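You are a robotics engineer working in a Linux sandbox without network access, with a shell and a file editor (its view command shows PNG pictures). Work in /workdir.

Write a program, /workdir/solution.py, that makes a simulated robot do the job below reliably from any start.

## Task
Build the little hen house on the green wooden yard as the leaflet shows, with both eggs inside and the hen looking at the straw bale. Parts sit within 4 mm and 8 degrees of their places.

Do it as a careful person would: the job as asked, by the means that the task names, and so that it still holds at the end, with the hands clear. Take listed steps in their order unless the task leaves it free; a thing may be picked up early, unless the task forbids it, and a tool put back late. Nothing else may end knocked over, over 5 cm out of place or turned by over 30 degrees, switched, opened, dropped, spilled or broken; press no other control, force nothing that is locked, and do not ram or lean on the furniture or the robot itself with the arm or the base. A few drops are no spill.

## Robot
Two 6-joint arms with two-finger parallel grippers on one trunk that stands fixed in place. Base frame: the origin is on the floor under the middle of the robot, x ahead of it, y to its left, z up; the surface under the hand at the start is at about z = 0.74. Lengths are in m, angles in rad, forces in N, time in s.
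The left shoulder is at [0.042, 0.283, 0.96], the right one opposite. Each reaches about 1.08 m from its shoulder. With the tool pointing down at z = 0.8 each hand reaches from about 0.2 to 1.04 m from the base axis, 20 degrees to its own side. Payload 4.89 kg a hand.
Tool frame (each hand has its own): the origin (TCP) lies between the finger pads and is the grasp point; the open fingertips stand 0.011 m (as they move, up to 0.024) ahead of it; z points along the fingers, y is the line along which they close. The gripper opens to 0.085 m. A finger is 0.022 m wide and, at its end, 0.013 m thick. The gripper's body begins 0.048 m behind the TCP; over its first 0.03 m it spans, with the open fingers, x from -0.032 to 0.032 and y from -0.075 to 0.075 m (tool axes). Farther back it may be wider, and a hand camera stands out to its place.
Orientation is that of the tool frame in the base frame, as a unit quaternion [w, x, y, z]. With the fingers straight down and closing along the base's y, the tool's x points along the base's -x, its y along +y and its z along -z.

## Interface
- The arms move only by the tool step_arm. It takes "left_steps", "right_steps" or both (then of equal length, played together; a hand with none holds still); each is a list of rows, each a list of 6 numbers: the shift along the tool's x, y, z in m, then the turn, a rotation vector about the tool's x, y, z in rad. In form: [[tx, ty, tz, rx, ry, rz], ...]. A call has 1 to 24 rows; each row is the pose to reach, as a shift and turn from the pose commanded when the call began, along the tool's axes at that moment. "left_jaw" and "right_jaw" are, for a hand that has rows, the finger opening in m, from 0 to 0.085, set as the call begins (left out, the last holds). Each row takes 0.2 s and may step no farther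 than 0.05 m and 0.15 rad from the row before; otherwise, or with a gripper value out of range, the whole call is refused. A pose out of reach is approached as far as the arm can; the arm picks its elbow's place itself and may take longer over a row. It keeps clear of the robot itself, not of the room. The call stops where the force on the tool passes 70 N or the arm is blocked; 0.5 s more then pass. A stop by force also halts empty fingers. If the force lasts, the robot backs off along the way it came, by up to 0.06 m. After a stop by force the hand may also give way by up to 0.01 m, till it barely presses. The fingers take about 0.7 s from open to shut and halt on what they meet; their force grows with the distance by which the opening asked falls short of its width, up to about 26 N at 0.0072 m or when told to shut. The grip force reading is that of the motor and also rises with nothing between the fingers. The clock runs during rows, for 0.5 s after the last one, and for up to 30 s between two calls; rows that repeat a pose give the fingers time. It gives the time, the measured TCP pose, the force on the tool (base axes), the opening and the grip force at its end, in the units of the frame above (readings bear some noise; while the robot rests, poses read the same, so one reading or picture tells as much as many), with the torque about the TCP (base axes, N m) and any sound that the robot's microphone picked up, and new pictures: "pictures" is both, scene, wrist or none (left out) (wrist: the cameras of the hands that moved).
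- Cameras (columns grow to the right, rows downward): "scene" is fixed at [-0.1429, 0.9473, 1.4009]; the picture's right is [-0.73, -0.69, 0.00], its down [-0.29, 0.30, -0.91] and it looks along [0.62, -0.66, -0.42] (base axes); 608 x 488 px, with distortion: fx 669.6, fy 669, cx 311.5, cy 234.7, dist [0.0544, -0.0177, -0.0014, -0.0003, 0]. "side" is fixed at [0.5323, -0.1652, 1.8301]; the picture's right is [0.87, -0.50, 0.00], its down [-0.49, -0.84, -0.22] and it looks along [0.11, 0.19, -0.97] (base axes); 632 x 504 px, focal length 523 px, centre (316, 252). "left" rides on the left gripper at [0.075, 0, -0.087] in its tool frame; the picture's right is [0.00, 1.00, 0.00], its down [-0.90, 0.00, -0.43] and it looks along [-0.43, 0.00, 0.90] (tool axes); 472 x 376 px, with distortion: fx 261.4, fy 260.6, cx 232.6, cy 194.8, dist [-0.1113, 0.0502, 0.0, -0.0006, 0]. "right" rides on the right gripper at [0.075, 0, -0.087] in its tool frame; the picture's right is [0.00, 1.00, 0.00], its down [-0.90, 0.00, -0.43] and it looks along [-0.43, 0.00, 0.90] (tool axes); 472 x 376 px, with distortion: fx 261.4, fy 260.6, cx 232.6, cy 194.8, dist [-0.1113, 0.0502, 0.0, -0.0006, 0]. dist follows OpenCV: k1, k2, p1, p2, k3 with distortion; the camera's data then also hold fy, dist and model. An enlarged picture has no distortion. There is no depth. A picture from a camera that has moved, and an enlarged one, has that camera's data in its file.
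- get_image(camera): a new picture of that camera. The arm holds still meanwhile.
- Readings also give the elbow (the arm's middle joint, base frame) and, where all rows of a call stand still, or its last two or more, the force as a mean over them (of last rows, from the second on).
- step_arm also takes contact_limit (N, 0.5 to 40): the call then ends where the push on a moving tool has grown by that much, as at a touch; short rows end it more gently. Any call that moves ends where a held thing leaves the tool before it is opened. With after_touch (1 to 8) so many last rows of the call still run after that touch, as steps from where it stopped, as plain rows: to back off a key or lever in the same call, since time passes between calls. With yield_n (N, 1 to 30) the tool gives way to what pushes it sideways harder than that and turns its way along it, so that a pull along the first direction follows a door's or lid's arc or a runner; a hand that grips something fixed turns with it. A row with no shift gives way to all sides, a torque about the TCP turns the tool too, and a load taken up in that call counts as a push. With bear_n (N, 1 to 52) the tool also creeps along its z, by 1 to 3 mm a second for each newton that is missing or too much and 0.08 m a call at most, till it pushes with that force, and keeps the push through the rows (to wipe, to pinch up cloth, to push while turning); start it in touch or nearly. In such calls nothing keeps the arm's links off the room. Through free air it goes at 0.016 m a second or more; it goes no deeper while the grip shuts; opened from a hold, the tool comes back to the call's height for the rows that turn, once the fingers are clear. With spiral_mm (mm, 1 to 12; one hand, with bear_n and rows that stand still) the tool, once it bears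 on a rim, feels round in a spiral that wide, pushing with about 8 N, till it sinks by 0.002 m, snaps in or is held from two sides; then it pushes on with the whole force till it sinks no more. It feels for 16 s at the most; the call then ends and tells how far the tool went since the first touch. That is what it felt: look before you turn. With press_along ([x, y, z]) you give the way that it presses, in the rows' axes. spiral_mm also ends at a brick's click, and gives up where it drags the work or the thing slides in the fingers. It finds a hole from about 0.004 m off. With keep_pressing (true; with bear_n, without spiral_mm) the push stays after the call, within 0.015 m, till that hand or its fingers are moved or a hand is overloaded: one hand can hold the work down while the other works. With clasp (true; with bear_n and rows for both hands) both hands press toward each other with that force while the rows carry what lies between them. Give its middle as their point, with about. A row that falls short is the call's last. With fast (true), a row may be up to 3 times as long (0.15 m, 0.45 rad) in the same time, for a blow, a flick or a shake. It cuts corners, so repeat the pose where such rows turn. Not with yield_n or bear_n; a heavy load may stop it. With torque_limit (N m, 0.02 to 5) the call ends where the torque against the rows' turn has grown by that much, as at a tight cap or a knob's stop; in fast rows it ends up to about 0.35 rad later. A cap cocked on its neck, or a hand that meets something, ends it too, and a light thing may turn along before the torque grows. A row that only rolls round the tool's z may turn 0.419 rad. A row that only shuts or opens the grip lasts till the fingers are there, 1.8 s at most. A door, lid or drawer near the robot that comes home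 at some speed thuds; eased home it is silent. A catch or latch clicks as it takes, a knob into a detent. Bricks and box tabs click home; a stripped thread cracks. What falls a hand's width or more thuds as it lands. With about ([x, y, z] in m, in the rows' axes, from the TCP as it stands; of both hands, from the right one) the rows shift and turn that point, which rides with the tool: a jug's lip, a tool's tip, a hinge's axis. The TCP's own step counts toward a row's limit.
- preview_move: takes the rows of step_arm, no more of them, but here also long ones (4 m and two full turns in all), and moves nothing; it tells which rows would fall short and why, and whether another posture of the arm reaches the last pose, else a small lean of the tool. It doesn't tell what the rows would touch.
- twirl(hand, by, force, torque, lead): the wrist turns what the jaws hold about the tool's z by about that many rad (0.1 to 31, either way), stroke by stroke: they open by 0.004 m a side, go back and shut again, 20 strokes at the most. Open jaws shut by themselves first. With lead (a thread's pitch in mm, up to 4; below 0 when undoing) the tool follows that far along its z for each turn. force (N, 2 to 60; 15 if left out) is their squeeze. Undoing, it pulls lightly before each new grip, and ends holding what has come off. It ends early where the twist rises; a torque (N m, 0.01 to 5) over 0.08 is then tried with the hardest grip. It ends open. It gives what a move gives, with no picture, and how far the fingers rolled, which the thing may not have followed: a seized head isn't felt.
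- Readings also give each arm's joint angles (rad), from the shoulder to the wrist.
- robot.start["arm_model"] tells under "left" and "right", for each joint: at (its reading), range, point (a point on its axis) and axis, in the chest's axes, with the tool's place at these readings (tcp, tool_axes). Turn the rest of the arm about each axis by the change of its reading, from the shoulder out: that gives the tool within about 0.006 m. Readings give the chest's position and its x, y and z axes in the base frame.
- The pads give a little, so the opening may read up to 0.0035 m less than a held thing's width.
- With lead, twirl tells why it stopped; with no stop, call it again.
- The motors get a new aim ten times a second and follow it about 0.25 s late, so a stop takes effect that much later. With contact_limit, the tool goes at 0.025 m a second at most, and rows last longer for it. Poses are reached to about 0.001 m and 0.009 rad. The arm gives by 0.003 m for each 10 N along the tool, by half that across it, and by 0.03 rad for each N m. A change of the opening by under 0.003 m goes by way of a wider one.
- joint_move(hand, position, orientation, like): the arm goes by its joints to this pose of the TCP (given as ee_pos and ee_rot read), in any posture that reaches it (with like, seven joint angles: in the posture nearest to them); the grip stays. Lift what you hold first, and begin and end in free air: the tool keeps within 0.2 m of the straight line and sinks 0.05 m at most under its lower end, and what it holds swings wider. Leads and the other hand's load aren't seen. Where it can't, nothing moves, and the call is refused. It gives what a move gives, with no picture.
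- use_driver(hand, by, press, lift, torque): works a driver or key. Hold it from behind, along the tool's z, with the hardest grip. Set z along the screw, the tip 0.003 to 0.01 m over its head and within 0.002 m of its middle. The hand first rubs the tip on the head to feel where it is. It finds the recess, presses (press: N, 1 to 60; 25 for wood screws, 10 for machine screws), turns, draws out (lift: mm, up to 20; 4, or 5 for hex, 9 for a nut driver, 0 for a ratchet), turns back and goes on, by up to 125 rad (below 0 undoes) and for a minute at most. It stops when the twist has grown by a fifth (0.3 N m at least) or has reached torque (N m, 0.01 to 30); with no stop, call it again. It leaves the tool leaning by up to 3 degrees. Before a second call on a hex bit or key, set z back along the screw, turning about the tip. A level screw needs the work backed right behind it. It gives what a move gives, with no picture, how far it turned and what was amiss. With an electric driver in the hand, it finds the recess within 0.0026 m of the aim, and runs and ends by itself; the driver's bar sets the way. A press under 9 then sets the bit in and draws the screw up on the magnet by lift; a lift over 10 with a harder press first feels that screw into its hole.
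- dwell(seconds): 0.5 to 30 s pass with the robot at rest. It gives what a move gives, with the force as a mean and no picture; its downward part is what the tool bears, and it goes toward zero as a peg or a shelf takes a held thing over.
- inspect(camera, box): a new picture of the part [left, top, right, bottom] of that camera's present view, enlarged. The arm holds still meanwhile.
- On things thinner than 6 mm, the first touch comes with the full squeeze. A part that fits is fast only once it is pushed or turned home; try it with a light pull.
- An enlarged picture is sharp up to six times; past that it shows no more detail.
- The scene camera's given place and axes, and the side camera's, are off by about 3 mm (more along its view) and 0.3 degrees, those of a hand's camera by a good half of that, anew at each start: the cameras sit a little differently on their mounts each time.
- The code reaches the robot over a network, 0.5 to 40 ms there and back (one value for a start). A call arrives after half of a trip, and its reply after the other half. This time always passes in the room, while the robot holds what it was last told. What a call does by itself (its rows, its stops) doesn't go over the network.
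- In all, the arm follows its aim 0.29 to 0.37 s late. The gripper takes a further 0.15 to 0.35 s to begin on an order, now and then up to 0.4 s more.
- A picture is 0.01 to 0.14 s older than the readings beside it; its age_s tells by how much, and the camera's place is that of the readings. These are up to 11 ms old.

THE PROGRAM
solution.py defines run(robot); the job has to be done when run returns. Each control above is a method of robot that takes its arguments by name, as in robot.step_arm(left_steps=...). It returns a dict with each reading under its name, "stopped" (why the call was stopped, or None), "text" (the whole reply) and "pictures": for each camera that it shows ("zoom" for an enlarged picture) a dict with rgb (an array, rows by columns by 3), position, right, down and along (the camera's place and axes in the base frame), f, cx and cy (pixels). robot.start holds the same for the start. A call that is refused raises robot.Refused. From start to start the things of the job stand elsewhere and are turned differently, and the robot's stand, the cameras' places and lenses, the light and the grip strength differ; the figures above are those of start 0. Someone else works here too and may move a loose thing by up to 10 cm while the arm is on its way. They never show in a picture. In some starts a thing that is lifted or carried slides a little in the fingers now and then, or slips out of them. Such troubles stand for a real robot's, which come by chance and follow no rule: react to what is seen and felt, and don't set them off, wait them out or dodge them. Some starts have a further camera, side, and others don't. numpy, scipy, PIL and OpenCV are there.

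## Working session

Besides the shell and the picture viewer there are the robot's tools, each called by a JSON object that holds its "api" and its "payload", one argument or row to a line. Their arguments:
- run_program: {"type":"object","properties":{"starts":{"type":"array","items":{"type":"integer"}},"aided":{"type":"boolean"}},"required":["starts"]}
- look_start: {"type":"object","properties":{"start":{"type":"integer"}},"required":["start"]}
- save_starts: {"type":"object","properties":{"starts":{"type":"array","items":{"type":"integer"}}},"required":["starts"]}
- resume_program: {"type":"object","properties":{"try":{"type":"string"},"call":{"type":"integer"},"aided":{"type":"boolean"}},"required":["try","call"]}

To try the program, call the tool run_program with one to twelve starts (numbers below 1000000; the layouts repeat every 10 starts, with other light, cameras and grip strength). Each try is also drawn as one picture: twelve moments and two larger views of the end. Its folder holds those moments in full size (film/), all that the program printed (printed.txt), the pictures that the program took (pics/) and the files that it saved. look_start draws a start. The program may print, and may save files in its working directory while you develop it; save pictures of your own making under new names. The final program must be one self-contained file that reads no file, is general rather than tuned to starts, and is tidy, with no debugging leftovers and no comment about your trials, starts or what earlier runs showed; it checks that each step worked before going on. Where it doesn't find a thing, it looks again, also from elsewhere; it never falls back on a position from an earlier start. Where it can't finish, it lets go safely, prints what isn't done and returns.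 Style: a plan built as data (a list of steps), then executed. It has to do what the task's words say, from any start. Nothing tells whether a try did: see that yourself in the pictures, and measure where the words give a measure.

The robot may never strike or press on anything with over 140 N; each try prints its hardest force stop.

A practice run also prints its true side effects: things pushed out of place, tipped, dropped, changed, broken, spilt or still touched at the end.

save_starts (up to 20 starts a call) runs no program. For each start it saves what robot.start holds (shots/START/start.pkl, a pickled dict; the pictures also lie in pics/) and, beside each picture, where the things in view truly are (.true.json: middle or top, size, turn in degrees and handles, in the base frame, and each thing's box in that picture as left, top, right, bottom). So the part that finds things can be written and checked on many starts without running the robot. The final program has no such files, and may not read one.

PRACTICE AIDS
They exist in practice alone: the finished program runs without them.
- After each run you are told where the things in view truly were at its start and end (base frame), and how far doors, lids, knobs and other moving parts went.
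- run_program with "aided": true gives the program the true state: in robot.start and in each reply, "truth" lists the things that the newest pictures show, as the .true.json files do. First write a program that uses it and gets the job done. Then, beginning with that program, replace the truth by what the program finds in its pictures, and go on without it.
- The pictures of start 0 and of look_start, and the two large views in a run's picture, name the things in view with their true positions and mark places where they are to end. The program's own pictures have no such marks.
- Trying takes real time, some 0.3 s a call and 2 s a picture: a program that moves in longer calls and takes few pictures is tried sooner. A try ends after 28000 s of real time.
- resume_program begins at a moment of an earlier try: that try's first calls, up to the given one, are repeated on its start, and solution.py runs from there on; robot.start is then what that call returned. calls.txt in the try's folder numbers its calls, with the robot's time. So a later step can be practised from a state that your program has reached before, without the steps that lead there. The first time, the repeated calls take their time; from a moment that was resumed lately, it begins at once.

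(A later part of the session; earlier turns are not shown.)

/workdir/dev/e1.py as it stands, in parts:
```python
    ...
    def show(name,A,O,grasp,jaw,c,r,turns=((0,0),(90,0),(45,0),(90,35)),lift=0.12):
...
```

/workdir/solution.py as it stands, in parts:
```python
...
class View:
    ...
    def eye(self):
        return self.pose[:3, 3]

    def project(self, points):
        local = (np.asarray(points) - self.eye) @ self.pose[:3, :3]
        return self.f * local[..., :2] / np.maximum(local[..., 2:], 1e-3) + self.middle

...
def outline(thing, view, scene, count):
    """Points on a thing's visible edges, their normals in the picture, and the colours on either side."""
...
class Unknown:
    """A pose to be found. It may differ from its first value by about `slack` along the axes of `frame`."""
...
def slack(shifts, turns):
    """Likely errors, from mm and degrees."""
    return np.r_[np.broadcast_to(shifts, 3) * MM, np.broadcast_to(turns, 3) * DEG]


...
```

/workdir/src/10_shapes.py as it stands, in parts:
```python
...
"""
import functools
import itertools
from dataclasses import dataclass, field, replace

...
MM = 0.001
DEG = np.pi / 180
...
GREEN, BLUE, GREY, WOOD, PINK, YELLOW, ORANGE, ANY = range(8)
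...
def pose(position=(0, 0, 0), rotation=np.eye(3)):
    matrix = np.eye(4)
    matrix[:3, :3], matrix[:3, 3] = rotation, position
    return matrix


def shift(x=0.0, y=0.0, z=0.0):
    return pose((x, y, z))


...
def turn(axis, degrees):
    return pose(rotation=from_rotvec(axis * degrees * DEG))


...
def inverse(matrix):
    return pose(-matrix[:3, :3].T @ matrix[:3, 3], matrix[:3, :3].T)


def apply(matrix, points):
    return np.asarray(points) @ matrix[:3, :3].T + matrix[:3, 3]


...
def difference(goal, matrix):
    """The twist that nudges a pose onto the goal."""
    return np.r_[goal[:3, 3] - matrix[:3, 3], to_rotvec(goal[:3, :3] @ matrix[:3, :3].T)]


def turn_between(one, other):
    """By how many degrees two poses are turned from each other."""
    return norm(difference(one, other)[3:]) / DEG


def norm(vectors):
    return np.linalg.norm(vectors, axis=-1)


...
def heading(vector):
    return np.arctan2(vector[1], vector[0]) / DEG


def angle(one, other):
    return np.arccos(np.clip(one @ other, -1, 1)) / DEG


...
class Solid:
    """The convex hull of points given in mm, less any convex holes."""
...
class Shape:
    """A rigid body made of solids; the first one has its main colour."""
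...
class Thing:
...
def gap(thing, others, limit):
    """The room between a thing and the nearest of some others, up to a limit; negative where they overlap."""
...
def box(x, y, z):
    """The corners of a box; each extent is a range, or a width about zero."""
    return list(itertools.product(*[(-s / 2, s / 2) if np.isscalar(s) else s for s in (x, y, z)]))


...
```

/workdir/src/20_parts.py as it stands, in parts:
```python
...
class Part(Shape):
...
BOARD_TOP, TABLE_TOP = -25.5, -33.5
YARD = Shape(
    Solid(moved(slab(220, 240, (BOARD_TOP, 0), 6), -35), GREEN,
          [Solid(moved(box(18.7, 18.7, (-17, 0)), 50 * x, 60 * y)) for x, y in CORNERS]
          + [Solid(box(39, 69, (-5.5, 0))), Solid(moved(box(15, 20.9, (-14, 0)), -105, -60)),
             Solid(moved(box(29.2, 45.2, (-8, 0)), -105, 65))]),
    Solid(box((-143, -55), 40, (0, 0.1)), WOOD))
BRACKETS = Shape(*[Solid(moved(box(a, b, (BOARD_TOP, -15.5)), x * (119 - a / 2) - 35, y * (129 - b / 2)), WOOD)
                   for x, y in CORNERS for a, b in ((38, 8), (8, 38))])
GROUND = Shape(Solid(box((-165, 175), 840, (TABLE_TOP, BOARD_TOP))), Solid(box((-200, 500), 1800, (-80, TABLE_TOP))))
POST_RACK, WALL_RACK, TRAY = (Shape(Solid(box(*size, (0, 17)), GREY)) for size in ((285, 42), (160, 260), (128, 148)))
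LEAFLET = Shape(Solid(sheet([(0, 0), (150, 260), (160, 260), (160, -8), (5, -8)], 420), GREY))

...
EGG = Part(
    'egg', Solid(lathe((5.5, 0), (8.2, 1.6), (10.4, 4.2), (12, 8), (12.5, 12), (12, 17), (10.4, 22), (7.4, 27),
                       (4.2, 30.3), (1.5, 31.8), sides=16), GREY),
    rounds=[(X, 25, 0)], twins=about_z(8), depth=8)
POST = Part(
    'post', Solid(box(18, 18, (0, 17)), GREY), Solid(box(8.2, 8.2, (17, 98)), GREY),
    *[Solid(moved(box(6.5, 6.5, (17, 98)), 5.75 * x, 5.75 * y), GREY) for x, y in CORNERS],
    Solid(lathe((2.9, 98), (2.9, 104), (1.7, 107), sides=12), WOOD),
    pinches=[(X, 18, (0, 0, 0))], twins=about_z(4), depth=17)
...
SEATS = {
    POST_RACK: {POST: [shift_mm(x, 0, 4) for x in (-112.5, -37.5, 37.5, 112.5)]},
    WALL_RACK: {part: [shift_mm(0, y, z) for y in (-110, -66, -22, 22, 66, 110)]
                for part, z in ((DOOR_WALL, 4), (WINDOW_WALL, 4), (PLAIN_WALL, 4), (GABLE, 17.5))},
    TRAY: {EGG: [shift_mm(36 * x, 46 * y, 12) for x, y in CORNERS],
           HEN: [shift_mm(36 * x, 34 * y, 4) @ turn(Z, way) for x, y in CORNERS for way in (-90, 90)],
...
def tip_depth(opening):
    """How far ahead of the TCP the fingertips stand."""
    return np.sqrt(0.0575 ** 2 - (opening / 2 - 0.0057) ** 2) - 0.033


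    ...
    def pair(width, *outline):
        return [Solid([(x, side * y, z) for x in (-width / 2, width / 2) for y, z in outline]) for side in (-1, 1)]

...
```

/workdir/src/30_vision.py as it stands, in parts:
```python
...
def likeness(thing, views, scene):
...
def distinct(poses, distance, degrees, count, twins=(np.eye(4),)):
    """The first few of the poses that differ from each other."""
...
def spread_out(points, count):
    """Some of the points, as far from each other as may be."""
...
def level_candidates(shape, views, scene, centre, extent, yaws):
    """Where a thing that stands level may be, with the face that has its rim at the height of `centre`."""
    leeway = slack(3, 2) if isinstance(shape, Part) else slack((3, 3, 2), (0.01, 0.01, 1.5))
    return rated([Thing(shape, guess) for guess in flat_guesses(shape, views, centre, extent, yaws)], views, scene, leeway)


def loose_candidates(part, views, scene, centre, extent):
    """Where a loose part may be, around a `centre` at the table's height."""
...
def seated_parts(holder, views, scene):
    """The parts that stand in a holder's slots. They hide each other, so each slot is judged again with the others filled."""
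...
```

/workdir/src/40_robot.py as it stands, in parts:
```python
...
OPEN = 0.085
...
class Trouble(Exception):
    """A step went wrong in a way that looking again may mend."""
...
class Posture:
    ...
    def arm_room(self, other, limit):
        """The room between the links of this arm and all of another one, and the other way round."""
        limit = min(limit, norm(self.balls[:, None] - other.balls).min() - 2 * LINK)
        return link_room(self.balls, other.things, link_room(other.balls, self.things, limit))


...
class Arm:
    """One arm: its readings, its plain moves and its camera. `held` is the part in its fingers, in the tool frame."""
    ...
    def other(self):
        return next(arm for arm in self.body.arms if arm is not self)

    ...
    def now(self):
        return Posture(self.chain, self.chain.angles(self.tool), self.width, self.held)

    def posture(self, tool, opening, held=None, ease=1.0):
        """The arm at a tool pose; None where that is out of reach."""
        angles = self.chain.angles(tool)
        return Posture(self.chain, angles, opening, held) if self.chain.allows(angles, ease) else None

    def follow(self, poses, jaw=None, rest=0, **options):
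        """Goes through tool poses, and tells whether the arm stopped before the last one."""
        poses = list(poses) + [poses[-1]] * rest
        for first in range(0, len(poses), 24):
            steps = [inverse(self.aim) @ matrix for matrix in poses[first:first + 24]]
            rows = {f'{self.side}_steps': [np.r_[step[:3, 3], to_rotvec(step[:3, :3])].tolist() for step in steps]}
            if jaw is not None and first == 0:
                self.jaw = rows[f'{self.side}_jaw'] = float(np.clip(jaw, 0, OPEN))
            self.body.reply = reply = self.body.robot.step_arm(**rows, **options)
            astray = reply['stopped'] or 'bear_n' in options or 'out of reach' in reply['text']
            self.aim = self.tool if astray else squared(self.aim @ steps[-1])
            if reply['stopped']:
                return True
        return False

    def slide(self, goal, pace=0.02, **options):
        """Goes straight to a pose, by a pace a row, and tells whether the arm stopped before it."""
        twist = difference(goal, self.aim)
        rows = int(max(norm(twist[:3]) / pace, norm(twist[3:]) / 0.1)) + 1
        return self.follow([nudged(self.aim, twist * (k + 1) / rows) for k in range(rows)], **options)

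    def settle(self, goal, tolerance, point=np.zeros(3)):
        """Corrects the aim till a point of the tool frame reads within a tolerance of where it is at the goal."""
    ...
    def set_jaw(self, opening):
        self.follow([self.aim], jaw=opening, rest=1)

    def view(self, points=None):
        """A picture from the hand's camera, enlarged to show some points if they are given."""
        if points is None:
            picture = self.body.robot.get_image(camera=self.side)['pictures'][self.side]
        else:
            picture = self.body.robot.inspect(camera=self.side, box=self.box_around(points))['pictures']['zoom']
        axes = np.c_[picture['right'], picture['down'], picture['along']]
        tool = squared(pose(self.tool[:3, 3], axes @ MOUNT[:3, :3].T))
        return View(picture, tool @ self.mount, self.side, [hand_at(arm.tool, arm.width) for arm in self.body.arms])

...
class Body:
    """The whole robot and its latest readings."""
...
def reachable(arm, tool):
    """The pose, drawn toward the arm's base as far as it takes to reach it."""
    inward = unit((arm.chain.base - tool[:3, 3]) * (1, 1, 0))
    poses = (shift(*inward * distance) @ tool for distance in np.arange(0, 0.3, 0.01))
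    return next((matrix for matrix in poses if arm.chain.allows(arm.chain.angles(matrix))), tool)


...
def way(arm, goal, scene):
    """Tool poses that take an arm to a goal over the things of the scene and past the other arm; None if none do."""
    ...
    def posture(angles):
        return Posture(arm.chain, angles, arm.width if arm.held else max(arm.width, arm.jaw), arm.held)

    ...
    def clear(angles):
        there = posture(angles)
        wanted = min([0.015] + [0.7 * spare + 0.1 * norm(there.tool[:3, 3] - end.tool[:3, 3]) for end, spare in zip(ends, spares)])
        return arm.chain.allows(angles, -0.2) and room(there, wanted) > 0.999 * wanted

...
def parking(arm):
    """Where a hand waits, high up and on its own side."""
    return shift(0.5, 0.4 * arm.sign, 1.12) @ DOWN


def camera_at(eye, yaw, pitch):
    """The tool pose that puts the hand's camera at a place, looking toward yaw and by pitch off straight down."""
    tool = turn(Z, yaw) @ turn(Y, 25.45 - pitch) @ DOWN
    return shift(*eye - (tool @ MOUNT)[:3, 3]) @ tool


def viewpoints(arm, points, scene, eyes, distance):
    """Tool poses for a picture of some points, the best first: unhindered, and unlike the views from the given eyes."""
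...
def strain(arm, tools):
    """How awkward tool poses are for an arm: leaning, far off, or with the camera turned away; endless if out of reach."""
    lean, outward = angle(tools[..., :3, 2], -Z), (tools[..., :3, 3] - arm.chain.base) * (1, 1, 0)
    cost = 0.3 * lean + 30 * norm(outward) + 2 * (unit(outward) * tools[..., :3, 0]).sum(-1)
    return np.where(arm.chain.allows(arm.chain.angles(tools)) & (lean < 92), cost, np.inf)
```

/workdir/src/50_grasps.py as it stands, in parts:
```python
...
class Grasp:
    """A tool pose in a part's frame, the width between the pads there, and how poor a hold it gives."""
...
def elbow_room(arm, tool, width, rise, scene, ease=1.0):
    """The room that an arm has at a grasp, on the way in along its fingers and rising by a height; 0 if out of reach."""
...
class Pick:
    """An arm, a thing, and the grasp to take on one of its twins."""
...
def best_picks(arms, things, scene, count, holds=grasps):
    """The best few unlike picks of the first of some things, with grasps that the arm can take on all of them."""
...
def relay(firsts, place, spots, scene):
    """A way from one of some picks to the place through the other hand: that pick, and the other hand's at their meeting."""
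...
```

```bash
cd /workdir
cat > src/60_site.py <<'E'


# ---------------------------------------------------------------- knowing where things are

# Places for the left hand's camera as x, y, z, yaw, pitch; the right hand mirrors them.
# The lookouts are in the base frame, the others in the yard's.
LOOKOUTS = [(0.48, 0.18, 1.2, 0, 38), (0.65, 0.4, 1.2, -70, 40), (0.4, 0.15, 1.3, 0, 25)]
AROUND_YARD = [(-0.11, 0, 0.27, 0, 23), (-0.075, -0.11, 0.26, 70, 33), (-0.075, 0.11, 0.26, -70, 33), (-0.24, 0, 0.23, 0, 50)]
OVER_TABLE = [(-0.08, 0.08, 0.33, 0, 55), (-0.15, 0.17, 0.33, 0, 25), (-0.15, 0.4, 0.33, 0, 25), (0, 0.44, 0.33, -15, 48),
              (0.15, 0.36, 0.33, 130, 25), (0.15, 0.12, 0.33, 130, 25)]
TABLE_MIDDLE, TABLE_EXTENT = (0.05, 0, TABLE_TOP * MM), (0.27, 0.55)
STEPS = {step.name: step for step in PLAN}


class Site:
    """What the robot knows of the table, and its ways of looking at it.

    A part is loose, built in (by its step's name), held by an arm, or lost; a lost one has poses where it may be."""

    def __init__(self, robot):
        self.arms = Body(robot).arms
        self.yard, self.fixed, self.loose, self.built, self.lost = None, [], [], {}, []

    @property
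    def scene(self):
        return self.fixed + self.loose + list(self.built.values())

    def travel(self, arm, goal, jaw=None):
        """Takes a hand to a pose through the air."""
        if jaw is not None:
            arm.jaw = jaw
        rows = way(arm, goal, self.scene)
        if rows is None:
            raise Trouble(f'the {arm.side} hand has no free way')
        if arm.follow(rows, jaw=jaw, rest=2):
            raise Trouble(f'the {arm.side} arm was stopped on its way')

    def park(self, arm):
        if not arm.held and norm(arm.aim[:3, 3] - parking(arm)[:3, 3]) > 0.01:
            self.travel(arm, parking(arm))

    def tour(self, frame, stations, points=None):
        """Pictures from each free hand at each of some stations."""
        views = []
        for arm in self.arms:
            self.park(arm.other)
            for x, y, z, yaw, pitch in () if arm.held else stations:
                goal = reachable(arm, frame @ camera_at(np.array([x, y * arm.sign, z]), yaw * arm.sign, pitch))
                self.travel(arm, goal, OPEN)
                views.append(arm.view(points))
        return views

    def watch(self, arm, things, eyes, busy=()):
        """Takes a hand to where it sees some things from a new side, clear of the postures that the other arm will take."""
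        points = spread_out(np.vstack([apply(thing.pose, thing.shape.wire) for thing in things]), 60)
        distance = 0.17 + 0.6 * norm(np.ptp(points, axis=0))
        hands = [thing for posture in busy for thing in posture.things]
        blockers = [thing for thing in self.scene if thing not in things] + hands[:1]
        for tool in viewpoints(arm, points, blockers, eyes, min(distance, 0.33)):
            there = arm.posture(tool, OPEN)
            if (tool[2, 3] > self.yard.pose[2, 3] + 0.08 and there.room(self.scene + hands, 0.025) > 0.02
                    and all(there.arm_room(posture, 0.03) > 0.025 for posture in busy) and way(arm, tool, self.scene)):
                self.travel(arm, tool, OPEN)
                return True
        return False

    def look_around(self, things, count=3):
        """Pictures of some things from several sides, by the nearer hand."""
        arm = min(self.arms, key=lambda arm: norm(things[0].centre - arm.chain.base) + bool(arm.held))
        self.park(arm.other)
        views = []
        while len(views) < count and self.watch(arm, things, [view.eye for view in views]):
            views.append(arm.view(np.vstack([thing.corners for thing in things])))
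        return views

    def find_yard(self):
        """Finds the yard, then learns from it both its exact pose and how the cameras sit on the hands."""
        for station in LOOKOUTS:
            views = self.tour(np.eye(4), [station])
            yard, seen = level_candidates(YARD, views, [], np.array([0.7, 0, 0.775]), (0.35, 0.5), np.arange(0, 360, 3))[0]
            if seen.share < 0.25:
                continue
            views = self.tour(yard.pose, AROUND_YARD, yard.corners)
            firsts = {view.camera: (view, view.pose) for view in views}
            mounts = [Unknown(np.eye(4), slack(2, 0.3), views=[view for view in views if view.camera == side]) for side in firsts]
            fit([yard], views, [], [Unknown(yard.pose, slack((20, 20, 8), (0.01, 0.01, 2)), [yard])] + mounts, (6, 4, 2, 1, 0.5))
            if likeness(yard, views, []).share > 0.5:
                for arm in self.arms:
                    view, before = firsts[arm.side]
                    arm.mount = arm.mount @ inverse(before) @ view.pose
                self.yard, self.fixed = yard, [yard, Thing(BRACKETS, yard.pose), Thing(GROUND, yard.pose)]
                return
        raise Trouble("the yard isn't to be seen")

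    def survey(self):
        """Looks over the table for the leaflet, the holders and all parts that aren't known yet."""
        frame = self.yard.pose @ shift(*DICE.normal(size=3) * (0.015, 0.015, 0))
        views, middle = self.tour(frame, OVER_TABLE), apply(self.yard.pose, TABLE_MIDDLE)
        yaw, holders = heading(self.yard.pose[:3, 0]), []
        for shape, centre, extent, yaws in (
                [(LEAFLET, apply(self.yard.pose, (0.27, 0, -0.026)), (0.15, 0.3), yaw + np.arange(-30, 30))]
                + [(holder, middle + 0.025 * Z, TABLE_EXTENT, np.arange(-90, 90, 2)) for holder in SEATS]):
            if all(thing.shape is not shape for thing in self.fixed):
                thing, seen = level_candidates(shape, views, self.scene, centre, extent, yaws)[0]
                if seen.share > 0.4:
                    self.fixed.append(thing)
                    holders += [thing] * (shape in SEATS)
        for holder in holders:
            tall = [Thing(part, holder.pose @ seat) for part, seats in SEATS[holder.shape].items() for seat in seats]
            close = self.look_around([holder] + tall)
            measure(holder, close, self.scene, slack(1, (0.01, 0.01, 0.5)))
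            self.loose += seated_parts(holder, close, self.scene)
        for part in sorted(self.missing(), key=lambda part: -part.radius * (part.colour != WOOD)):
            self.find(part, views, middle, TABLE_EXTENT)

    def missing(self):
        """The parts of the plan that are nowhere to be had."""
        known = self.loose + list(self.built.values()) + [arm.held for arm in self.arms if arm.held]
        return list((Counter(step.part for step in PLAN) - Counter(thing.shape for thing in known)).elements())

    def find(self, part, views, centre, extent, hints=()):
        """Seeks a part in pictures, and makes sure of each find from close by."""
        found = loose_candidates(part, views, self.scene, centre, extent)
        found += rated([Thing(part, hint) for hint in hints], views, self.scene, slack(3, 4))
        places = [shift(*thing.centre) for thing, seen in sorted(found, key=lambda pair: -pair[1].share) if seen.share > 0.1]
        for place in distinct(places, part.radius, 1, 3):
            near = [thing for thing, _ in found if norm(thing.centre - place[:3, 3]) < part.radius]
            close = self.look_around(near)
            below = np.r_[place[:2, 3], centre[2]]
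            options = loose_candidates(part, close, self.scene, below, (part.radius + 0.03,) * 2)
            thing, seen = max(options + rated(near, close, self.scene, slack(2, 4)), key=lambda pair: pair[1].weight)
            if seen.share > 0.42 and gap(thing, self.loose + list(self.built.values()), MM) > -3 * MM:
                self.loose.append(thing)
                return True
        return False

    def lose(self, thing, *hints):
        """Notes that a part is no longer where it was known to be."""
        self.loose = [other for other in self.loose if other is not thing]
        self.built = {name: other for name, other in self.built.items() if other is not thing}
        self.lost.append((thing, [thing.pose, *hints]))

    def find_lost(self):
        """Seeks each lost part near where it was last, then all over the table."""
        while self.lost:
            thing, hints = self.lost.pop()
            below = np.r_[thing.centre[:2], apply(self.yard.pose, TABLE_MIDDLE)[2]]
            self.find(thing.shape, self.look_around([Thing(PATCH, shift(*below))], 4), below, (0.2, 0.2), hints)
        if self.missing():
            self.survey()

    def review(self, things):
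        """Looks at parts again. Those that have gone are lost, and those that have left their places are loose."""
        views = self.look_around(things)
        for thing in things:
            again = Thing(thing.shape, thing.pose)
            seen = measure(again, views, [other for other in self.scene if other is not thing], slack(1.5, 2))
            if seen.weight < -15 and seen.share < 0.2:
                self.lose(thing)
            elif seen.weight > 40:
                thing.pose = again.pose
        for name, thing in list(self.built.items()):
            if not self.sits(thing, STEPS[name]):
                self.loose.append(self.built.pop(name))

    def sits(self, thing, step):
        """Whether a part is in its step's place. Its pose becomes that of the twin which is turned like the place."""
        place = self.yard.pose @ step.place
        thing.pose = min((thing.pose @ twin for twin in thing.shape.twins), key=lambda matrix: turn_between(matrix, place))
        turned = angle(thing.pose[:3, 2], Z) / 2 if step.part is EGG else turn_between(thing.pose, place)
        return norm(thing.centre - apply(place, step.part.centre)) < 3 * MM and turned < 6

    def place(self, step):
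        """Where a step's part has to go, given how the parts that receive it really stand."""
        planned, actual = [], []
        for name in step.on:
            corners = self.built[name].shape.corners
            top = corners[corners[:, 2] > corners[:, 2].max() - 12 * MM]
            planned += list(apply(self.yard.pose @ STEPS[name].place, top))
            actual += list(apply(self.built[name].pose, top))
        if not planned:
            return self.yard.pose @ step.place
        before, after = np.mean(planned, 0), np.mean(actual, 0)
        yaw = np.cross(planned - before, actual - after)[:, 2].sum() / ((planned - before)[:, :2] ** 2).sum()
        return shift(*after) @ turn(Z, yaw / DEG) @ shift(*-before) @ self.yard.pose @ step.place
E
cat > src/70_main.py <<'E'


# ---------------------------------------------------------------- building

class Builder(Site):
    """Carries out the steps."""

    def __init__(self, robot):
        super().__init__(robot)
        self.sources = {}

    def meeting_spots(self):
        return apply(self.yard.pose, list(itertools.product((-0.1, 0), (-0.2, 0, 0.2), (0.25,))))

    def fetch(self, step):
        """Gets a part for a step into a hand, and tells which arm has it."""
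        place = Thing(step.part, self.place(step))
        things = sorted((thing for thing in self.loose if thing.shape is step.part),
                        key=lambda thing: angle(thing.pose[:3, 2], Z) // 20 + norm(thing.centre - place.centre))
        if not things:
            raise Trouble(f"the {step.part.name} isn't to be seen")
        for thing in things:
            for pick in best_picks(self.arms, [thing, place], self.scene, 1):
                return self.pick_up(pick)
        for thing in things:
            firsts = [pick for pick in best_picks(self.arms, [thing], self.scene, 8) if pick.grasp.cost < 100]
            if passing := relay(firsts, place, self.meeting_spots(), self.scene):
                return self.pick_up(passing[0])
        for thing in things:
            if options := best_picks(self.arms, [thing], self.scene, 3, grabs):
                self.put_aside(self.pick_up(options[DICE.integers(len(options))], play=0.02))
                raise Trouble(f'the {step.part.name} was hemmed in')
        raise Trouble(f'no hand can get at the {step.part.name}')

    def pick_up(self, pick, play=2.5 * MM):
        """Takes a loose part and lifts it clear."""
        arm, thing = pick.arm, pick.thing
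        self.park(arm.other)
        self.travel(arm, pick.tool @ shift(z=-STANDOFF), pick.grasp.width + SPREAD)
        before = thing.pose
        if measure(thing, [arm.view(thing.corners)], self.scene, slack((2, 2, 0.7), (1.2, 1.2, 3))).share < 0.3:
            self.lose(thing, before)
            raise Trouble(f"the {thing.shape.name} isn't where it was")
        self.loose.remove(thing)
        try:
            self.grip(pick, play)
        except Trouble:
            self.lose(thing)
            raise
        self.sources[arm] = thing.pose
        if arm.slide(shift(z=thing.shape.depth + HOVER) @ arm.aim, pace=0.005, contact_limit=20):
            raise Trouble(f"the {thing.shape.name} didn't come up freely")
        return arm

    def grip(self, pick, play, obstacles=()):
        """Goes in along the fingers and shuts them on a part; where that fails the hand comes back empty."""
        arm, width, name = pick.arm, pick.grasp.width, pick.thing.shape.name
        if not elbow_room(arm, pick.tool, width, 0, self.scene + list(obstacles), ease=0):
            raise Trouble(f'there is no room at the {name}')
        arm.settle(pick.tool @ shift(z=-STANDOFF), 1.2 * MM)
        arm.slide(arm.aim @ shift(z=STANDOFF), pace=0.004, contact_limit=4)
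        if norm(difference(pick.tool, arm.tool)[:3]) < 3 * MM:
            arm.settle(pick.tool, 0.7 * MM)
            arm.set_jaw(0)
            if arm.width > 1.5 * MM and abs(arm.width - width) < play:
                arm.held = Thing(pick.thing.shape, inverse(pick.twin @ pick.grasp.tool))
                return
        self.withdraw(arm, max(width, arm.width) + SPREAD)
        raise Trouble(f'the fingers missed the {name}')

    def withdraw(self, arm, opening):
        """Opens the fingers and backs out along them."""
        arm.held = None
        arm.set_jaw(opening)
        arm.slide(arm.aim @ shift(z=-STANDOFF), pace=0.008, rest=2)

    def gauge(self, arm, supports=(), busy=()):
        """Measures how a part lies in the fingers, with the other hand watching, and how its supports stand."""
        thing, watcher = arm.now.things[1], arm.other
        below = Thing(thing.shape, shift(z=-HOVER) @ thing.pose)
        points = np.vstack([thing.corners, below.corners])
        views = [arm.view(points)]
        if self.watch(watcher, [thing, below], [views[0].eye], [arm.now, *busy]):
            views = [arm.view(points), watcher.view(points)]
        held, swivel = thing.pose, 4 if thing.shape.rounds else 1
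        for size in (1, 3, 6):
            thing.pose = held
            leeway = slack(size * np.array([1.5, 0.5, 1.5]), size * np.array([swivel, 3, swivel]))
            if measure(thing, views, self.scene, leeway, arm.tool[:3, :3]).share > 0.42:
                break
        else:
            self.put_aside(arm)
            raise Trouble(f'the {thing.shape.name} has shifted far in the fingers')
        unknowns = [Unknown(pose(other.centre), slack(0.6, 0.8), [other]) for other in (thing, *supports)]
        unknowns += [Unknown(np.eye(4), slack(0.15, 0.03), views=[view]) for view in views]
        fit([thing, self.yard, *supports], views, self.scene + [thing], unknowns, (1, 0.5))
        arm.held.pose = inverse(arm.tool) @ thing.pose
        return norm(thing.corners - apply(held, thing.shape.corners)).max()

    def placing(self, arm, step):
        """The best tool pose that brings the held part into its place; None if there is no room for any."""
        costs = []
        for twin in step.part.twins:
            tool = self.place(step) @ twin @ inverse(arm.held.pose)
            room = elbow_room(arm, shift(z=2 * MM) @ tool, arm.width, step.part.depth + HOVER, self.scene, ease=0.3)
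            if room and angle(tool[:3, 2], -Z) < 92:
                costs.append((min(strain(arm, tool), 90) + CRAMP / room + 0.03 * turn_between(tool, arm.aim), tool))
        return min(costs, key=lambda pair: pair[0], default=(0, None))[1]

    def hand_over(self, giver, step):
        """Passes the held part to the other hand, in a grasp that suits its place."""
        part, grasp = step.part, Grasp(step.part, inverse(giver.held.pose), giver.width, 0)
        first = Pick(0, giver, giver.now.things[1], np.eye(4), grasp)
        passing = relay([first], Thing(part, self.place(step)), self.meeting_spots(), self.scene)
        if passing is None:
            self.put_aside(giver)
            raise Trouble(f"the {part.name} can't be put in as it is held")
        second, taker = passing[1], giver.other
        self.park(taker)
        self.travel(giver, second.thing.pose @ grasp.tool)
        self.gauge(giver)
        second.thing.pose = giver.tool @ giver.held.pose
        self.travel(taker, second.tool @ shift(z=-STANDOFF), second.grasp.width + SPREAD)
        if measure(second.thing, [arm.view(second.thing.corners) for arm in self.arms], self.scene, slack(1.5, 3)).share < 0.3:
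            raise Trouble(f'the {part.name} has shifted in the fingers')
        self.grip(second, 2.5 * MM, giver.now.things[:1])
        self.sources[taker] = self.sources[giver]
        self.withdraw(giver, giver.width + SPREAD)
        self.park(giver)
        return taker

    def insert(self, arm, tool):
        """Feels the held part into its place, where the tool has the given pose; it comes back up if the part won't go in."""
        depth, corners = arm.held.shape.depth, apply(tool, arm.held.corners)
        tip = apply(inverse(tool), np.r_[apply(tool, arm.held.centre)[:2], corners[:, 2].min()])

        def height():
            return apply(arm.tool, tip)[2] - apply(tool, tip)[2]

        def lower(distance, pace, force):
            arm.slide(shift(z=-distance) @ arm.aim, pace, contact_limit=force)
            arm.check_hold()

        ready = shift(z=depth + 2.5 * MM) @ tool
        arm.settle(shift(z=depth + HOVER) @ tool, 1 * MM, tip)
        lower(HOVER - 2.5 * MM, 3 * MM, 3)
        for feel in (False, False, True) if height() < depth + 4 * MM else ():
            arm.settle(ready, 0.3 * MM, tip)
            lower(6 * MM, 1.2 * MM, 3)
            if feel and height() > depth - 2 * MM:
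                arm.follow([arm.aim] * 3, bear_n=5, spiral_mm=2, press_along=(-arm.aim[2, :3]).tolist())
            if height() < depth - 2 * MM:
                for force in (6, 12):
                    lower(max(height() - 4 * MM, 0), 4 * MM, force)
                    lower(min(height(), 6 * MM) + 1.5 * MM, 1.5 * MM, force)
                    if height() < 1.2 * MM:
                        return True
                if height() < min(3 * MM, depth / 3):
                    return True
                break
            arm.slide(shift(z=ready[2, 3] - arm.tool[2, 3]) @ arm.aim)
        arm.slide(shift(z=depth + HOVER - height()) @ arm.aim, pace=0.005, rest=2)
        return False

    def build(self, step):
        """Puts a step's part into its place, lets go and checks it there."""
        arm = next((arm for arm in self.arms if arm.held), None) or self.fetch(step)
        if arm.held.shape is not step.part:
            self.put_aside(arm)
            raise Trouble(f'the {step.name} has to go in first')
        rise = shift(z=step.part.depth + HOVER)
        for _ in range(7):
            tool = self.placing(arm, step)
            if tool is None:
                arm = self.hand_over(arm, step)
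                continue
            if norm(difference(rise @ tool, arm.tool)) > 0.3:
                self.park(arm.other)
            self.travel(arm, rise @ tool)
            busy = [arm.posture(matrix, arm.width + SPREAD, ease=0) for matrix in (tool, tool @ shift(z=-STANDOFF))]
            if self.gauge(arm, [self.built[name] for name in step.on], [posture for posture in busy if posture]) > 4 * MM:
                continue
            tool = self.placing(arm, step)
            if tool is not None and norm(difference(rise @ tool, arm.tool)) < 0.15 and self.insert(arm, tool):
                return self.leave(arm, step)
        self.put_aside(arm)
        raise Trouble(f"the {step.name} won't go in")

    def leave(self, arm, step):
        """Lets go of a part in its place and looks whether it sits there."""
        thing = arm.now.things[1]
        self.withdraw(arm, arm.width + SPREAD)
        self.loose.append(thing)
        seen = measure(thing, [hand.view(thing.corners) for hand in self.arms], self.scene, slack(1, 1.5))
        if seen.share < 0.35 or not self.sits(thing, step):
            seen = measure(thing, self.look_around([thing]), self.scene, slack(2, 4))
        if seen.share < 0.3:
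            self.lose(thing)
        elif self.sits(thing, step):
            self.loose.remove(thing)
            self.built[step.name] = thing
            return
        raise Trouble(f"the {step.name} doesn't sit in its place")

    def put_aside(self, arm):
        """Sets the held part down on the nearest open spot, where it will be looked at afresh."""
        thing, things = arm.now.things[1], [other for other in self.scene if other.shape is not GROUND]
        spots = apply(self.yard.pose, [(x * MM, y * MM, BOARD_TOP * MM) for x in range(-110, 130, 20) for y in range(-360, 370, 20)])
        room = np.min([other.shape.distance(apply(inverse(other.pose), spots)) for other in things], axis=0)
        wanted = thing.shape.radius + 0.04
        for spot in spots[np.argsort(10 * np.maximum(wanted - room, 0) + norm(spots - thing.centre))[:60]]:
            lowest = min(other.corners[:, 2].min() for other in arm.now.things)
            above = shift(*spot - np.r_[thing.centre[:2], lowest - 0.03]) @ arm.aim
            self.park(arm.other)
            if arm.posture(shift(z=-0.03) @ above, arm.width) and way(arm, above, self.scene):
                self.travel(arm, above)
                arm.slide(shift(z=-0.045) @ arm.aim, pace=0.003, contact_limit=3)
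                self.lose(arm.now.things[1])
                return self.withdraw(arm, arm.width + 2 * SPREAD)

    def recover(self):
        """After trouble: finds out what the hands still hold, what still stands, and where lost parts lie."""
        for arm in self.arms:
            if arm.held:
                thing = arm.now.things[1]
                arm.set_jaw(0)
                if arm.width < 1.5 * MM:
                    self.lose(thing, self.sources[arm])
                    arm.held = None
            arm.rise(self.scene)
        if self.lost and self.built:
            self.review(list(self.built.values()))
        self.find_lost()

    def work(self):
        """Goes through the plan; a step whose part has come out of its place is done again."""
        troubles, settled = Counter(), False
        while max(troubles.values(), default=0) < 8:
            step = next((step for step in PLAN if step.name not in self.built), None)
            try:
                if self.yard is None:
                    self.find_yard()
                if not settled:
                    self.recover()
                    settled = True
                elif step:
                    self.build(step)
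                else:
                    self.review(list(self.built.values()))
                    if len(self.built) == len(PLAN):
                        return
                    raise Trouble('a part has left its place')
            except Trouble as trouble:
                print(f'{step.name if step else "last look"}: {trouble}')
                troubles[step] += 1
                settled = False

    def finish(self):
        """Lets go of whatever is still held, takes the hands away and says what isn't done."""
        for arm in self.arms:
            for action in [self.put_aside] * bool(arm.held) + [self.park]:
                with contextlib.suppress(Trouble):
                    action(arm)
        left = [step.name for step in PLAN if step.name not in self.built]
        print(f'Not done: {", ".join(left)}.' if left else 'The hen house is built.')


def run(robot):
    cv2.setNumThreads(1)
    builder = Builder(robot)
    builder.work()
    builder.finish()
E
python3 - <<'E'
s=open('/workdir/src/10_shapes.py').read()
s=s.replace("import functools\nimport itertools\n","import contextlib\nimport functools\nimport itertools\nfrom collections import Counter\n")
open('/workdir/src/10_shapes.py','w').write(s)
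s=open('/workdir/src/20_parts.py').read()
s=s.replace("LEAFLET = ","PATCH = Shape(Solid(box(240, 240, (0, 20))))\nLEAFLET = ")
open('/workdir/src/20_parts.py','w').write(s)
s=open('/workdir/src/40_robot.py').read()
s=s.replace('''    def view(self, points=None):''','''    def check_hold(self):
        if self.width < 1.5 * MM or 'left the' in (self.body.reply['stopped'] or ''):
            raise Trouble(f'the {self.held.shape.name} slipped out of the fingers')

    def rise(self, scene):
        """Lifts the hand straight up for as long as it stands close to things."""
        for _ in range(5):
            if self.now.room(scene, 0.01) < 5 * MM and self.posture(shift(z=0.025) @ self.aim, self.width, ease=0):
                self.slide(shift(z=0.025) @ self.aim, pace=0.005, contact_limit=15)

    def view(self, points=None):''')
s=s.replace('''            self.body.reply = reply = self.body.robot.step_arm(**rows, **options)
''','''            try:
                self.body.reply = reply = self.body.robot.step_arm(**rows, **options)
            except self.body.robot.Refused as refusal:
                raise Trouble(f'a move was refused: {refusal}') from refusal
''')
open('/workdir/src/40_robot.py','w').write(s)
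E
cat > dev/debug.py <<'E'


# ======== DEV ONLY: logging ========
import time, pickle, os, traceback
np.set_printoptions(precision=2, suppress=True, linewidth=200)
_T0 = time.time(); _LOG = open('log.txt', 'w', buffering=1); _N = [0]; _B = [None]; _D = [0]
os.makedirs('ov', exist_ok=True)
def _nm(s): return getattr(s, 'name', None) or ([k for k, v in globals().items() if v is s] + ['?'])[0]
def _log(*a):
    b = _B[0]
    _LOG.write('%4.0f/%4.0f ' % (b.arms[0].body.reply['clock'] if b else 0, time.process_time()) + ' ' * _D[0] + ' '.join(str(x) for x in a) + '\n')
def _rel(m):
    b = _B[0]; m = inverse(b.yard.pose) @ m if b and b.yard else m
    return '%s tilt %.1f yaw %.1f' % ((m[:3, 3] / MM).round(1), angle(m[:3, 2], Z), heading(m[:3, 0]))
def _overlay(view, things, scene):
    im = (np.clip(view.rgb, 0, 1) * 255).astype(np.uint8)
    for t in things:
        for p in view.project(outline(t, view, list(scene) + list(things), 350)[0]):
            cv2.circle(im, tuple(np.round(p * 8).astype(int)), 5, (255, 0, 0) if t.shape.colour not in (ORANGE, PINK) else (0, 255, 255), -1, cv2.LINE_AA, 3)
    return im
def _save(tag, things, views, scene):
    if not views: return ''
    _N[0] += 1; name = 'ov/%03d_%s' % (_N[0], tag.replace(' ', '_'))
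    ims = [_overlay(v, things, scene) for v in views[:12]]; cols = min(4, len(ims)); h, w = ims[0].shape[:2]
    W = np.zeros((h * ((len(ims) + cols - 1) // cols), w * cols, 3), np.uint8)
    for k, i in enumerate(ims): W[k // cols * h:k // cols * h + h, k % cols * w:k % cols * w + w] = i[:h, :w]
    cv2.imwrite(name + '.jpg', W[..., ::-1], [cv2.IMWRITE_JPEG_QUALITY, 88])
    pack = lambda ts: [([k for k, v in globals().items() if v is t.shape and k.isupper()] + [None])[0] for t in ts]
    pickle.dump(dict(things=list(zip(pack(things), [t.pose for t in things])), scene=list(zip(pack(scene), [t.pose for t in scene])),
        views=[dict(png=cv2.imencode('.webp', (np.clip(v.rgb, 0, 1) * 255 + .5).astype(np.uint8), [cv2.IMWRITE_WEBP_QUALITY, 97])[1], pose=v.pose, f=v.f, middle=v.middle, camera=v.camera,
                    hands=[(round(2000 * h.shape.solids[1].low[1]), h.pose) for h in v.hands]) for v in views]), open(name + '.pkl', 'wb'))
    return name
_inside = [0]; _measure, _rated, _fit = measure, rated, fit
def measure(thing, views, scene, leeway, axes=np.eye(3)):
    before = Thing(thing.shape, thing.pose); _inside[0] += 1
    r = _measure(thing, views, scene, leeway, axes); _inside[0] -= 1
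    if not _inside[0]:
        _log('measure', _nm(thing.shape), 'share %.2f w %.0f' % (r.share, r.weight), 'moved', (thing.centre - before.centre) @ axes / MM, difference(thing.pose, before.pose)[3:] @ axes / DEG, _rel(thing.pose), _save(_nm(thing.shape), [thing], views, scene))
    return r
def rated(things, views, scene, leeway):
    _inside[0] += 1; r = _rated(things, views, scene, leeway); _inside[0] -= 1
    if r: _log('rated', [(_nm(t.shape)[:4], round(l.weight), round(float(l.share), 2)) for t, l in r[:5]], _rel(r[0][0].pose), _save('r_' + _nm(r[0][0].shape), [r[0][0]], views, scene) if len(set(t.shape for t in things)) == 1 and things[0].shape not in (POST,) else '')
    return r
def fit(things, views, scene, unknowns, searches):
    _fit(things, views, scene, unknowns, searches)
    if not _inside[0]: _log('fit', *[np.r_[u.twist[:3] / MM, u.twist[3:] / DEG] for u in unknowns], _save('fit', things, views, scene))
def _wrap(cls, name, show=lambda *a, **k: '', after=None):
    f = getattr(cls, name)
    def g(self, *a, **k):
        _log(name, show(self, *a, **k)); _D[0] += 1
        try: r = f(self, *a, **k)
        except Trouble as t: _log('TROUBLE', t); raise
        finally: _D[0] -= 1
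        if after: _log(name, '->', after(self, r))
        return r
    setattr(cls, name, g)
def _tell(t): return 'lean %.0f>%.0f cam %.0f' % (angle(t[:3, 2], -Z), heading(t[:3, 2]), heading(t[:3, 0]))
for _n in ('find_yard', 'recover', 'find_lost', 'review', 'hand_over', 'put_aside', 'finish'): _wrap(Builder, _n)
_wrap(Builder, 'survey', after=lambda s, r: [(_nm(t.shape), _rel(t.pose)) for t in s.fixed[3:]] + [t.shape.name[:4] for t in s.loose])
_wrap(Builder, 'find', lambda s, p, *a: p.name, lambda s, r: r)
_wrap(Builder, 'build', lambda s, step: '======== ' + step.name + ' call %d' % _CALLS[0])
_wrap(Builder, 'pick_up', lambda s, p, **k: '%s cost %.0f(%.0f) w %.0f tip %s %s' % (p.arm.side, p.cost, p.grasp.cost, p.grasp.width / MM, (apply(p.grasp.tool, (0, 0, tip_depth(p.grasp.width))) / MM).round(), _tell(p.tool)), lambda s, r: 'width %.1f' % (r.width / MM))
_wrap(Builder, 'insert', lambda s, a, t: _tell(t), lambda s, r: r)
_CALLS = [0]; _follow = Arm.follow
def _f(self, poses, jaw=None, rest=0, **o):
    z0 = self.tool; r = _follow(self, poses, jaw, rest, **o); rep = self.body.reply
    if r or (self.held and o):
        _log('move', self.side[0], {k: v for k, v in o.items() if k != 'press_along'}, 'tip' if self.held else 'tool', _rel(self.tool @ self.held.pose if self.held else self.tool), 'F', rep[self.side + '_ft_force'], 'w %.1f' % (self.width / MM), (rep['stopped'] or '').split('): ', 1)[-1].replace("the force on the tool changed by as much as was asked; the commanded pose now lies on the row's line, as far along as the tool got", 'CONTACT'))
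    if 'out of reach' in rep['text'] or 'sound' in rep['text'] or 'heard' in rep['text']: _log('TEXT', [l for l in rep['text'].split('\n') if ': [' not in l and not l.startswith(('clock', 'left_', 'right_'))])
    return r
Arm.follow = _f
class _Counting:
    def __init__(self, robot): self.r = robot; self.start = robot.start; self.Refused = robot.Refused
    def __getattr__(self, n):
        def g(**k): _CALLS[0] += 1; return getattr(self.r, n)(**k)
        return g
def run(robot):
    cv2.setNumThreads(1)
    b = _B[0] = Builder(_Counting(robot))
    try:
        (EXPERIMENT(b) if 'EXPERIMENT' in globals() else b.work()); b.finish()
    except Exception: _log(traceback.format_exc()); raise
    finally:
        for n, t in b.built.items(): _log('END', n, (t.centre - apply(b.yard.pose @ STEPS[n].place, t.shape.centre)) / MM, '%.1f' % turn_between(t.pose, b.yard.pose @ STEPS[n].place))
        _log('yard', b.yard.pose[:3, 3] / MM if b.yard else None, 'real %.0f' % (time.time() - _T0), 'calls', _CALLS[0])
E
cat > dev/b.sh <<'E'
#!/bin/bash
# dev/b.sh [final | experiment.py]
cd /workdir
if [ "$1" = final ]; then cat src/*.py > solution.py; else cat src/*.py dev/debug.py $1 > solution.py; fi
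python3 -m py_compile solution.py && python3 -m pyflakes solution.py 2>/dev/null; rm -rf __pycache__; wc -l solution.py
E
chmod +x dev/b.sh
cat > dev/e3.py <<'E'
def EXPERIMENT(b):
    b.find_yard(); b.recover()
    for step in PLAN[:4]: b.build(step)
E
dev/b.sh dev/e3.py
```

```text
1903 solution.py
```

{"api": "run_program", "payload": {
  "starts": [40,45]
}}

```text
start 40: the program ran to its end; ended at 675 s after 305 calls; force stops 0; side effects: none; picture: runs/012_start40/film.png
truly, at the start (base frame, m): grooved post middle [0.61, 0.202, 0.805], turned -90.0 degrees; grooved post middle [0.685, 0.202, 0.805], turned -90.0 degrees; grooved post middle [0.76, 0.202, 0.805], turned -90.0 degrees; grooved post middle [0.835, 0.202, 0.805], turned -90.0 degrees; plain wall middle [0.808, -0.234, 0.791], turned 0.0 degrees; window wall middle [0.808, -0.278, 0.791], turned 0.0 degrees; doorway wall middle [0.808, -0.322, 0.791], turned 0.0 degrees; window wall middle [0.808, -0.366, 0.791], turned 0.0 degrees; ceiling frame middle [0.669, 0.388, 0.753], turned 20.0 degrees; roof gable middle [0.808, -0.145, 0.786], turned 0.0 degrees; roof gable middle [0.808, -0.189, 0.786], turned 0.0 degrees; hen house roof middle [0.849, 0.422, 0.786], turned 92.0 degrees; weather vane middle [0.584, -0.122, 0.756], turned -77.0 degrees; nesting block middle [0.874, -0.067, 0.758], turned 94.0 degrees; wooden egg middle [0.68, -0.265, 0.776], turned -90.0 degrees; wooden egg middle [0.608, -0.265, 0.776], turned -90.0 degrees
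truly, at the end (base frame, m): grooved post middle [0.61, 0.202, 0.805], turned -90.0 degrees; grooved post middle [0.685, 0.202, 0.805], turned -90.0 degrees; grooved post middle [0.775, 0.085, 0.809], turned -90.0 degrees; grooved post middle [0.835, 0.202, 0.805], turned -90.0 degrees; plain wall middle [0.808, -0.234, 0.791], turned 0.0 degrees; window wall middle [0.808, -0.278, 0.791], turned 0.0 degrees; doorway wall middle [0.808, -0.322, 0.791], turned 0.0 degrees; window wall middle [0.808, -0.366, 0.791], turned 0.0 degrees; ceiling frame middle [0.669, 0.388, 0.753], turned 20.0 degrees; roof gable middle [0.808, -0.145, 0.786], turned 0.0 degrees; roof gable middle [0.808, -0.189, 0.786], turned 0.0 degrees; hen house roof middle [0.849, 0.422, 0.786], turned 92.0 degrees; weather vane middle [0.584, -0.122, 0.756], turned -77.0 degrees; nesting block middle [0.725, 0.026, 0.778], turned 90.0 degrees; wooden egg middle [0.726, 0.042, 0.797], turned -87.0 degrees; wooden egg middle [0.725, 0.011, 0.797], turned -2.0 degrees
Not done: back right post, front left post, front right post, back wall, left wall, right wall, front wall, ceiling frame, back gable, front gable, roof, straw bale, hen, weather vane.

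start 45: the program crashed; ended at 1231 s after 488 calls; force stops 0; side effects: none; picture: runs/012_start45/film.png
truly, at the start (base frame, m): grooved post middle [0.71, 0.152, 0.805], turned -90.0 degrees; grooved post middle [0.785, 0.152, 0.805], turned -90.0 degrees; grooved post middle [0.86, 0.152, 0.805], turned -90.0 degrees; grooved post middle [0.935, 0.152, 0.805], turned -90.0 degrees; plain wall middle [0.908, -0.285, 0.791], turned 0.0 degrees; window wall middle [0.908, -0.329, 0.791], turned 0.0 degrees; doorway wall middle [0.908, -0.373, 0.791], turned 0.0 degrees; window wall middle [0.908, -0.417, 0.791], turned 0.0 degrees; ceiling frame middle [0.73, 0.344, 0.753], turned 75.0 degrees; roof gable middle [0.908, -0.195, 0.786], turned 0.0 degrees; roof gable middle [0.908, -0.239, 0.786], turned 0.0 degrees; hen house roof middle [0.958, 0.312, 0.786], turned -169.0 degrees; weather vane middle [0.816, -0.451, 0.749], turned 128.0 degrees; nesting block middle [0.78, -0.22, 0.758], turned -90.0 degrees; wooden egg middle [0.78, -0.315, 0.776], turned -90.0 degrees; wooden egg middle [0.708, -0.315, 0.776], turned -90.0 degrees
truly, at the end (base frame, m): grooved post middle [0.734, 0.169, 0.805], turned -92.0 degrees; grooved post middle [0.809, 0.167, 0.805], turned -92.0 degrees; grooved post middle [0.884, 0.165, 0.805], turned -92.0 degrees; grooved post middle [0.959, 0.163, 0.805], turned -92.0 degrees; plain wall middle [0.92, -0.274, 0.791], turned -2.0 degrees; window wall middle [0.918, -0.318, 0.791], turned -2.0 degrees; doorway wall middle [0.917, -0.362, 0.791], turned -2.0 degrees; window wall middle [0.916, -0.406, 0.791], turned -2.0 degrees; ceiling frame middle [0.758, 0.36, 0.753], turned 73.0 degrees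; roof gable middle [0.922, -0.183, 0.786], turned -2.0 degrees; roof gable middle [0.921, -0.227, 0.786], turned -2.0 degrees; hen house roof middle [0.968, 0.317, 0.786], turned -171.0 degrees; weather vane middle [0.818, -0.449, 0.748], turned 126.0 degrees; nesting block middle [0.682, 0.2, 0.757], turned -100.0 degrees; wooden egg middle [0.791, -0.3, 0.776], turned -92.0 degrees; wooden egg middle [0.719, -0.298, 0.776], turned -92.0 degrees
Traceback (most recent call last):
  File "solution.py", line 1896, in run
    (EXPERIMENT(b) if 'EXPERIMENT' in globals() else b.work()); b.finish()
     ~~~~~~~~~~^^^
  File "solution.py", line 1903, in EXPERIMENT
    for step in PLAN[:4]: b.build(step)
                          ~~~~~~~^^^^^^
  File "solution.py", line 1866, in g
    try: r = f(self, *a, **k)
             ~^^^^^^^^^^^^^^^
  File "solution.py", line 1730, in build
    raise Trouble(f"the {step.name} won't go in")
<run_path>.Trouble: the nest won't go in
```

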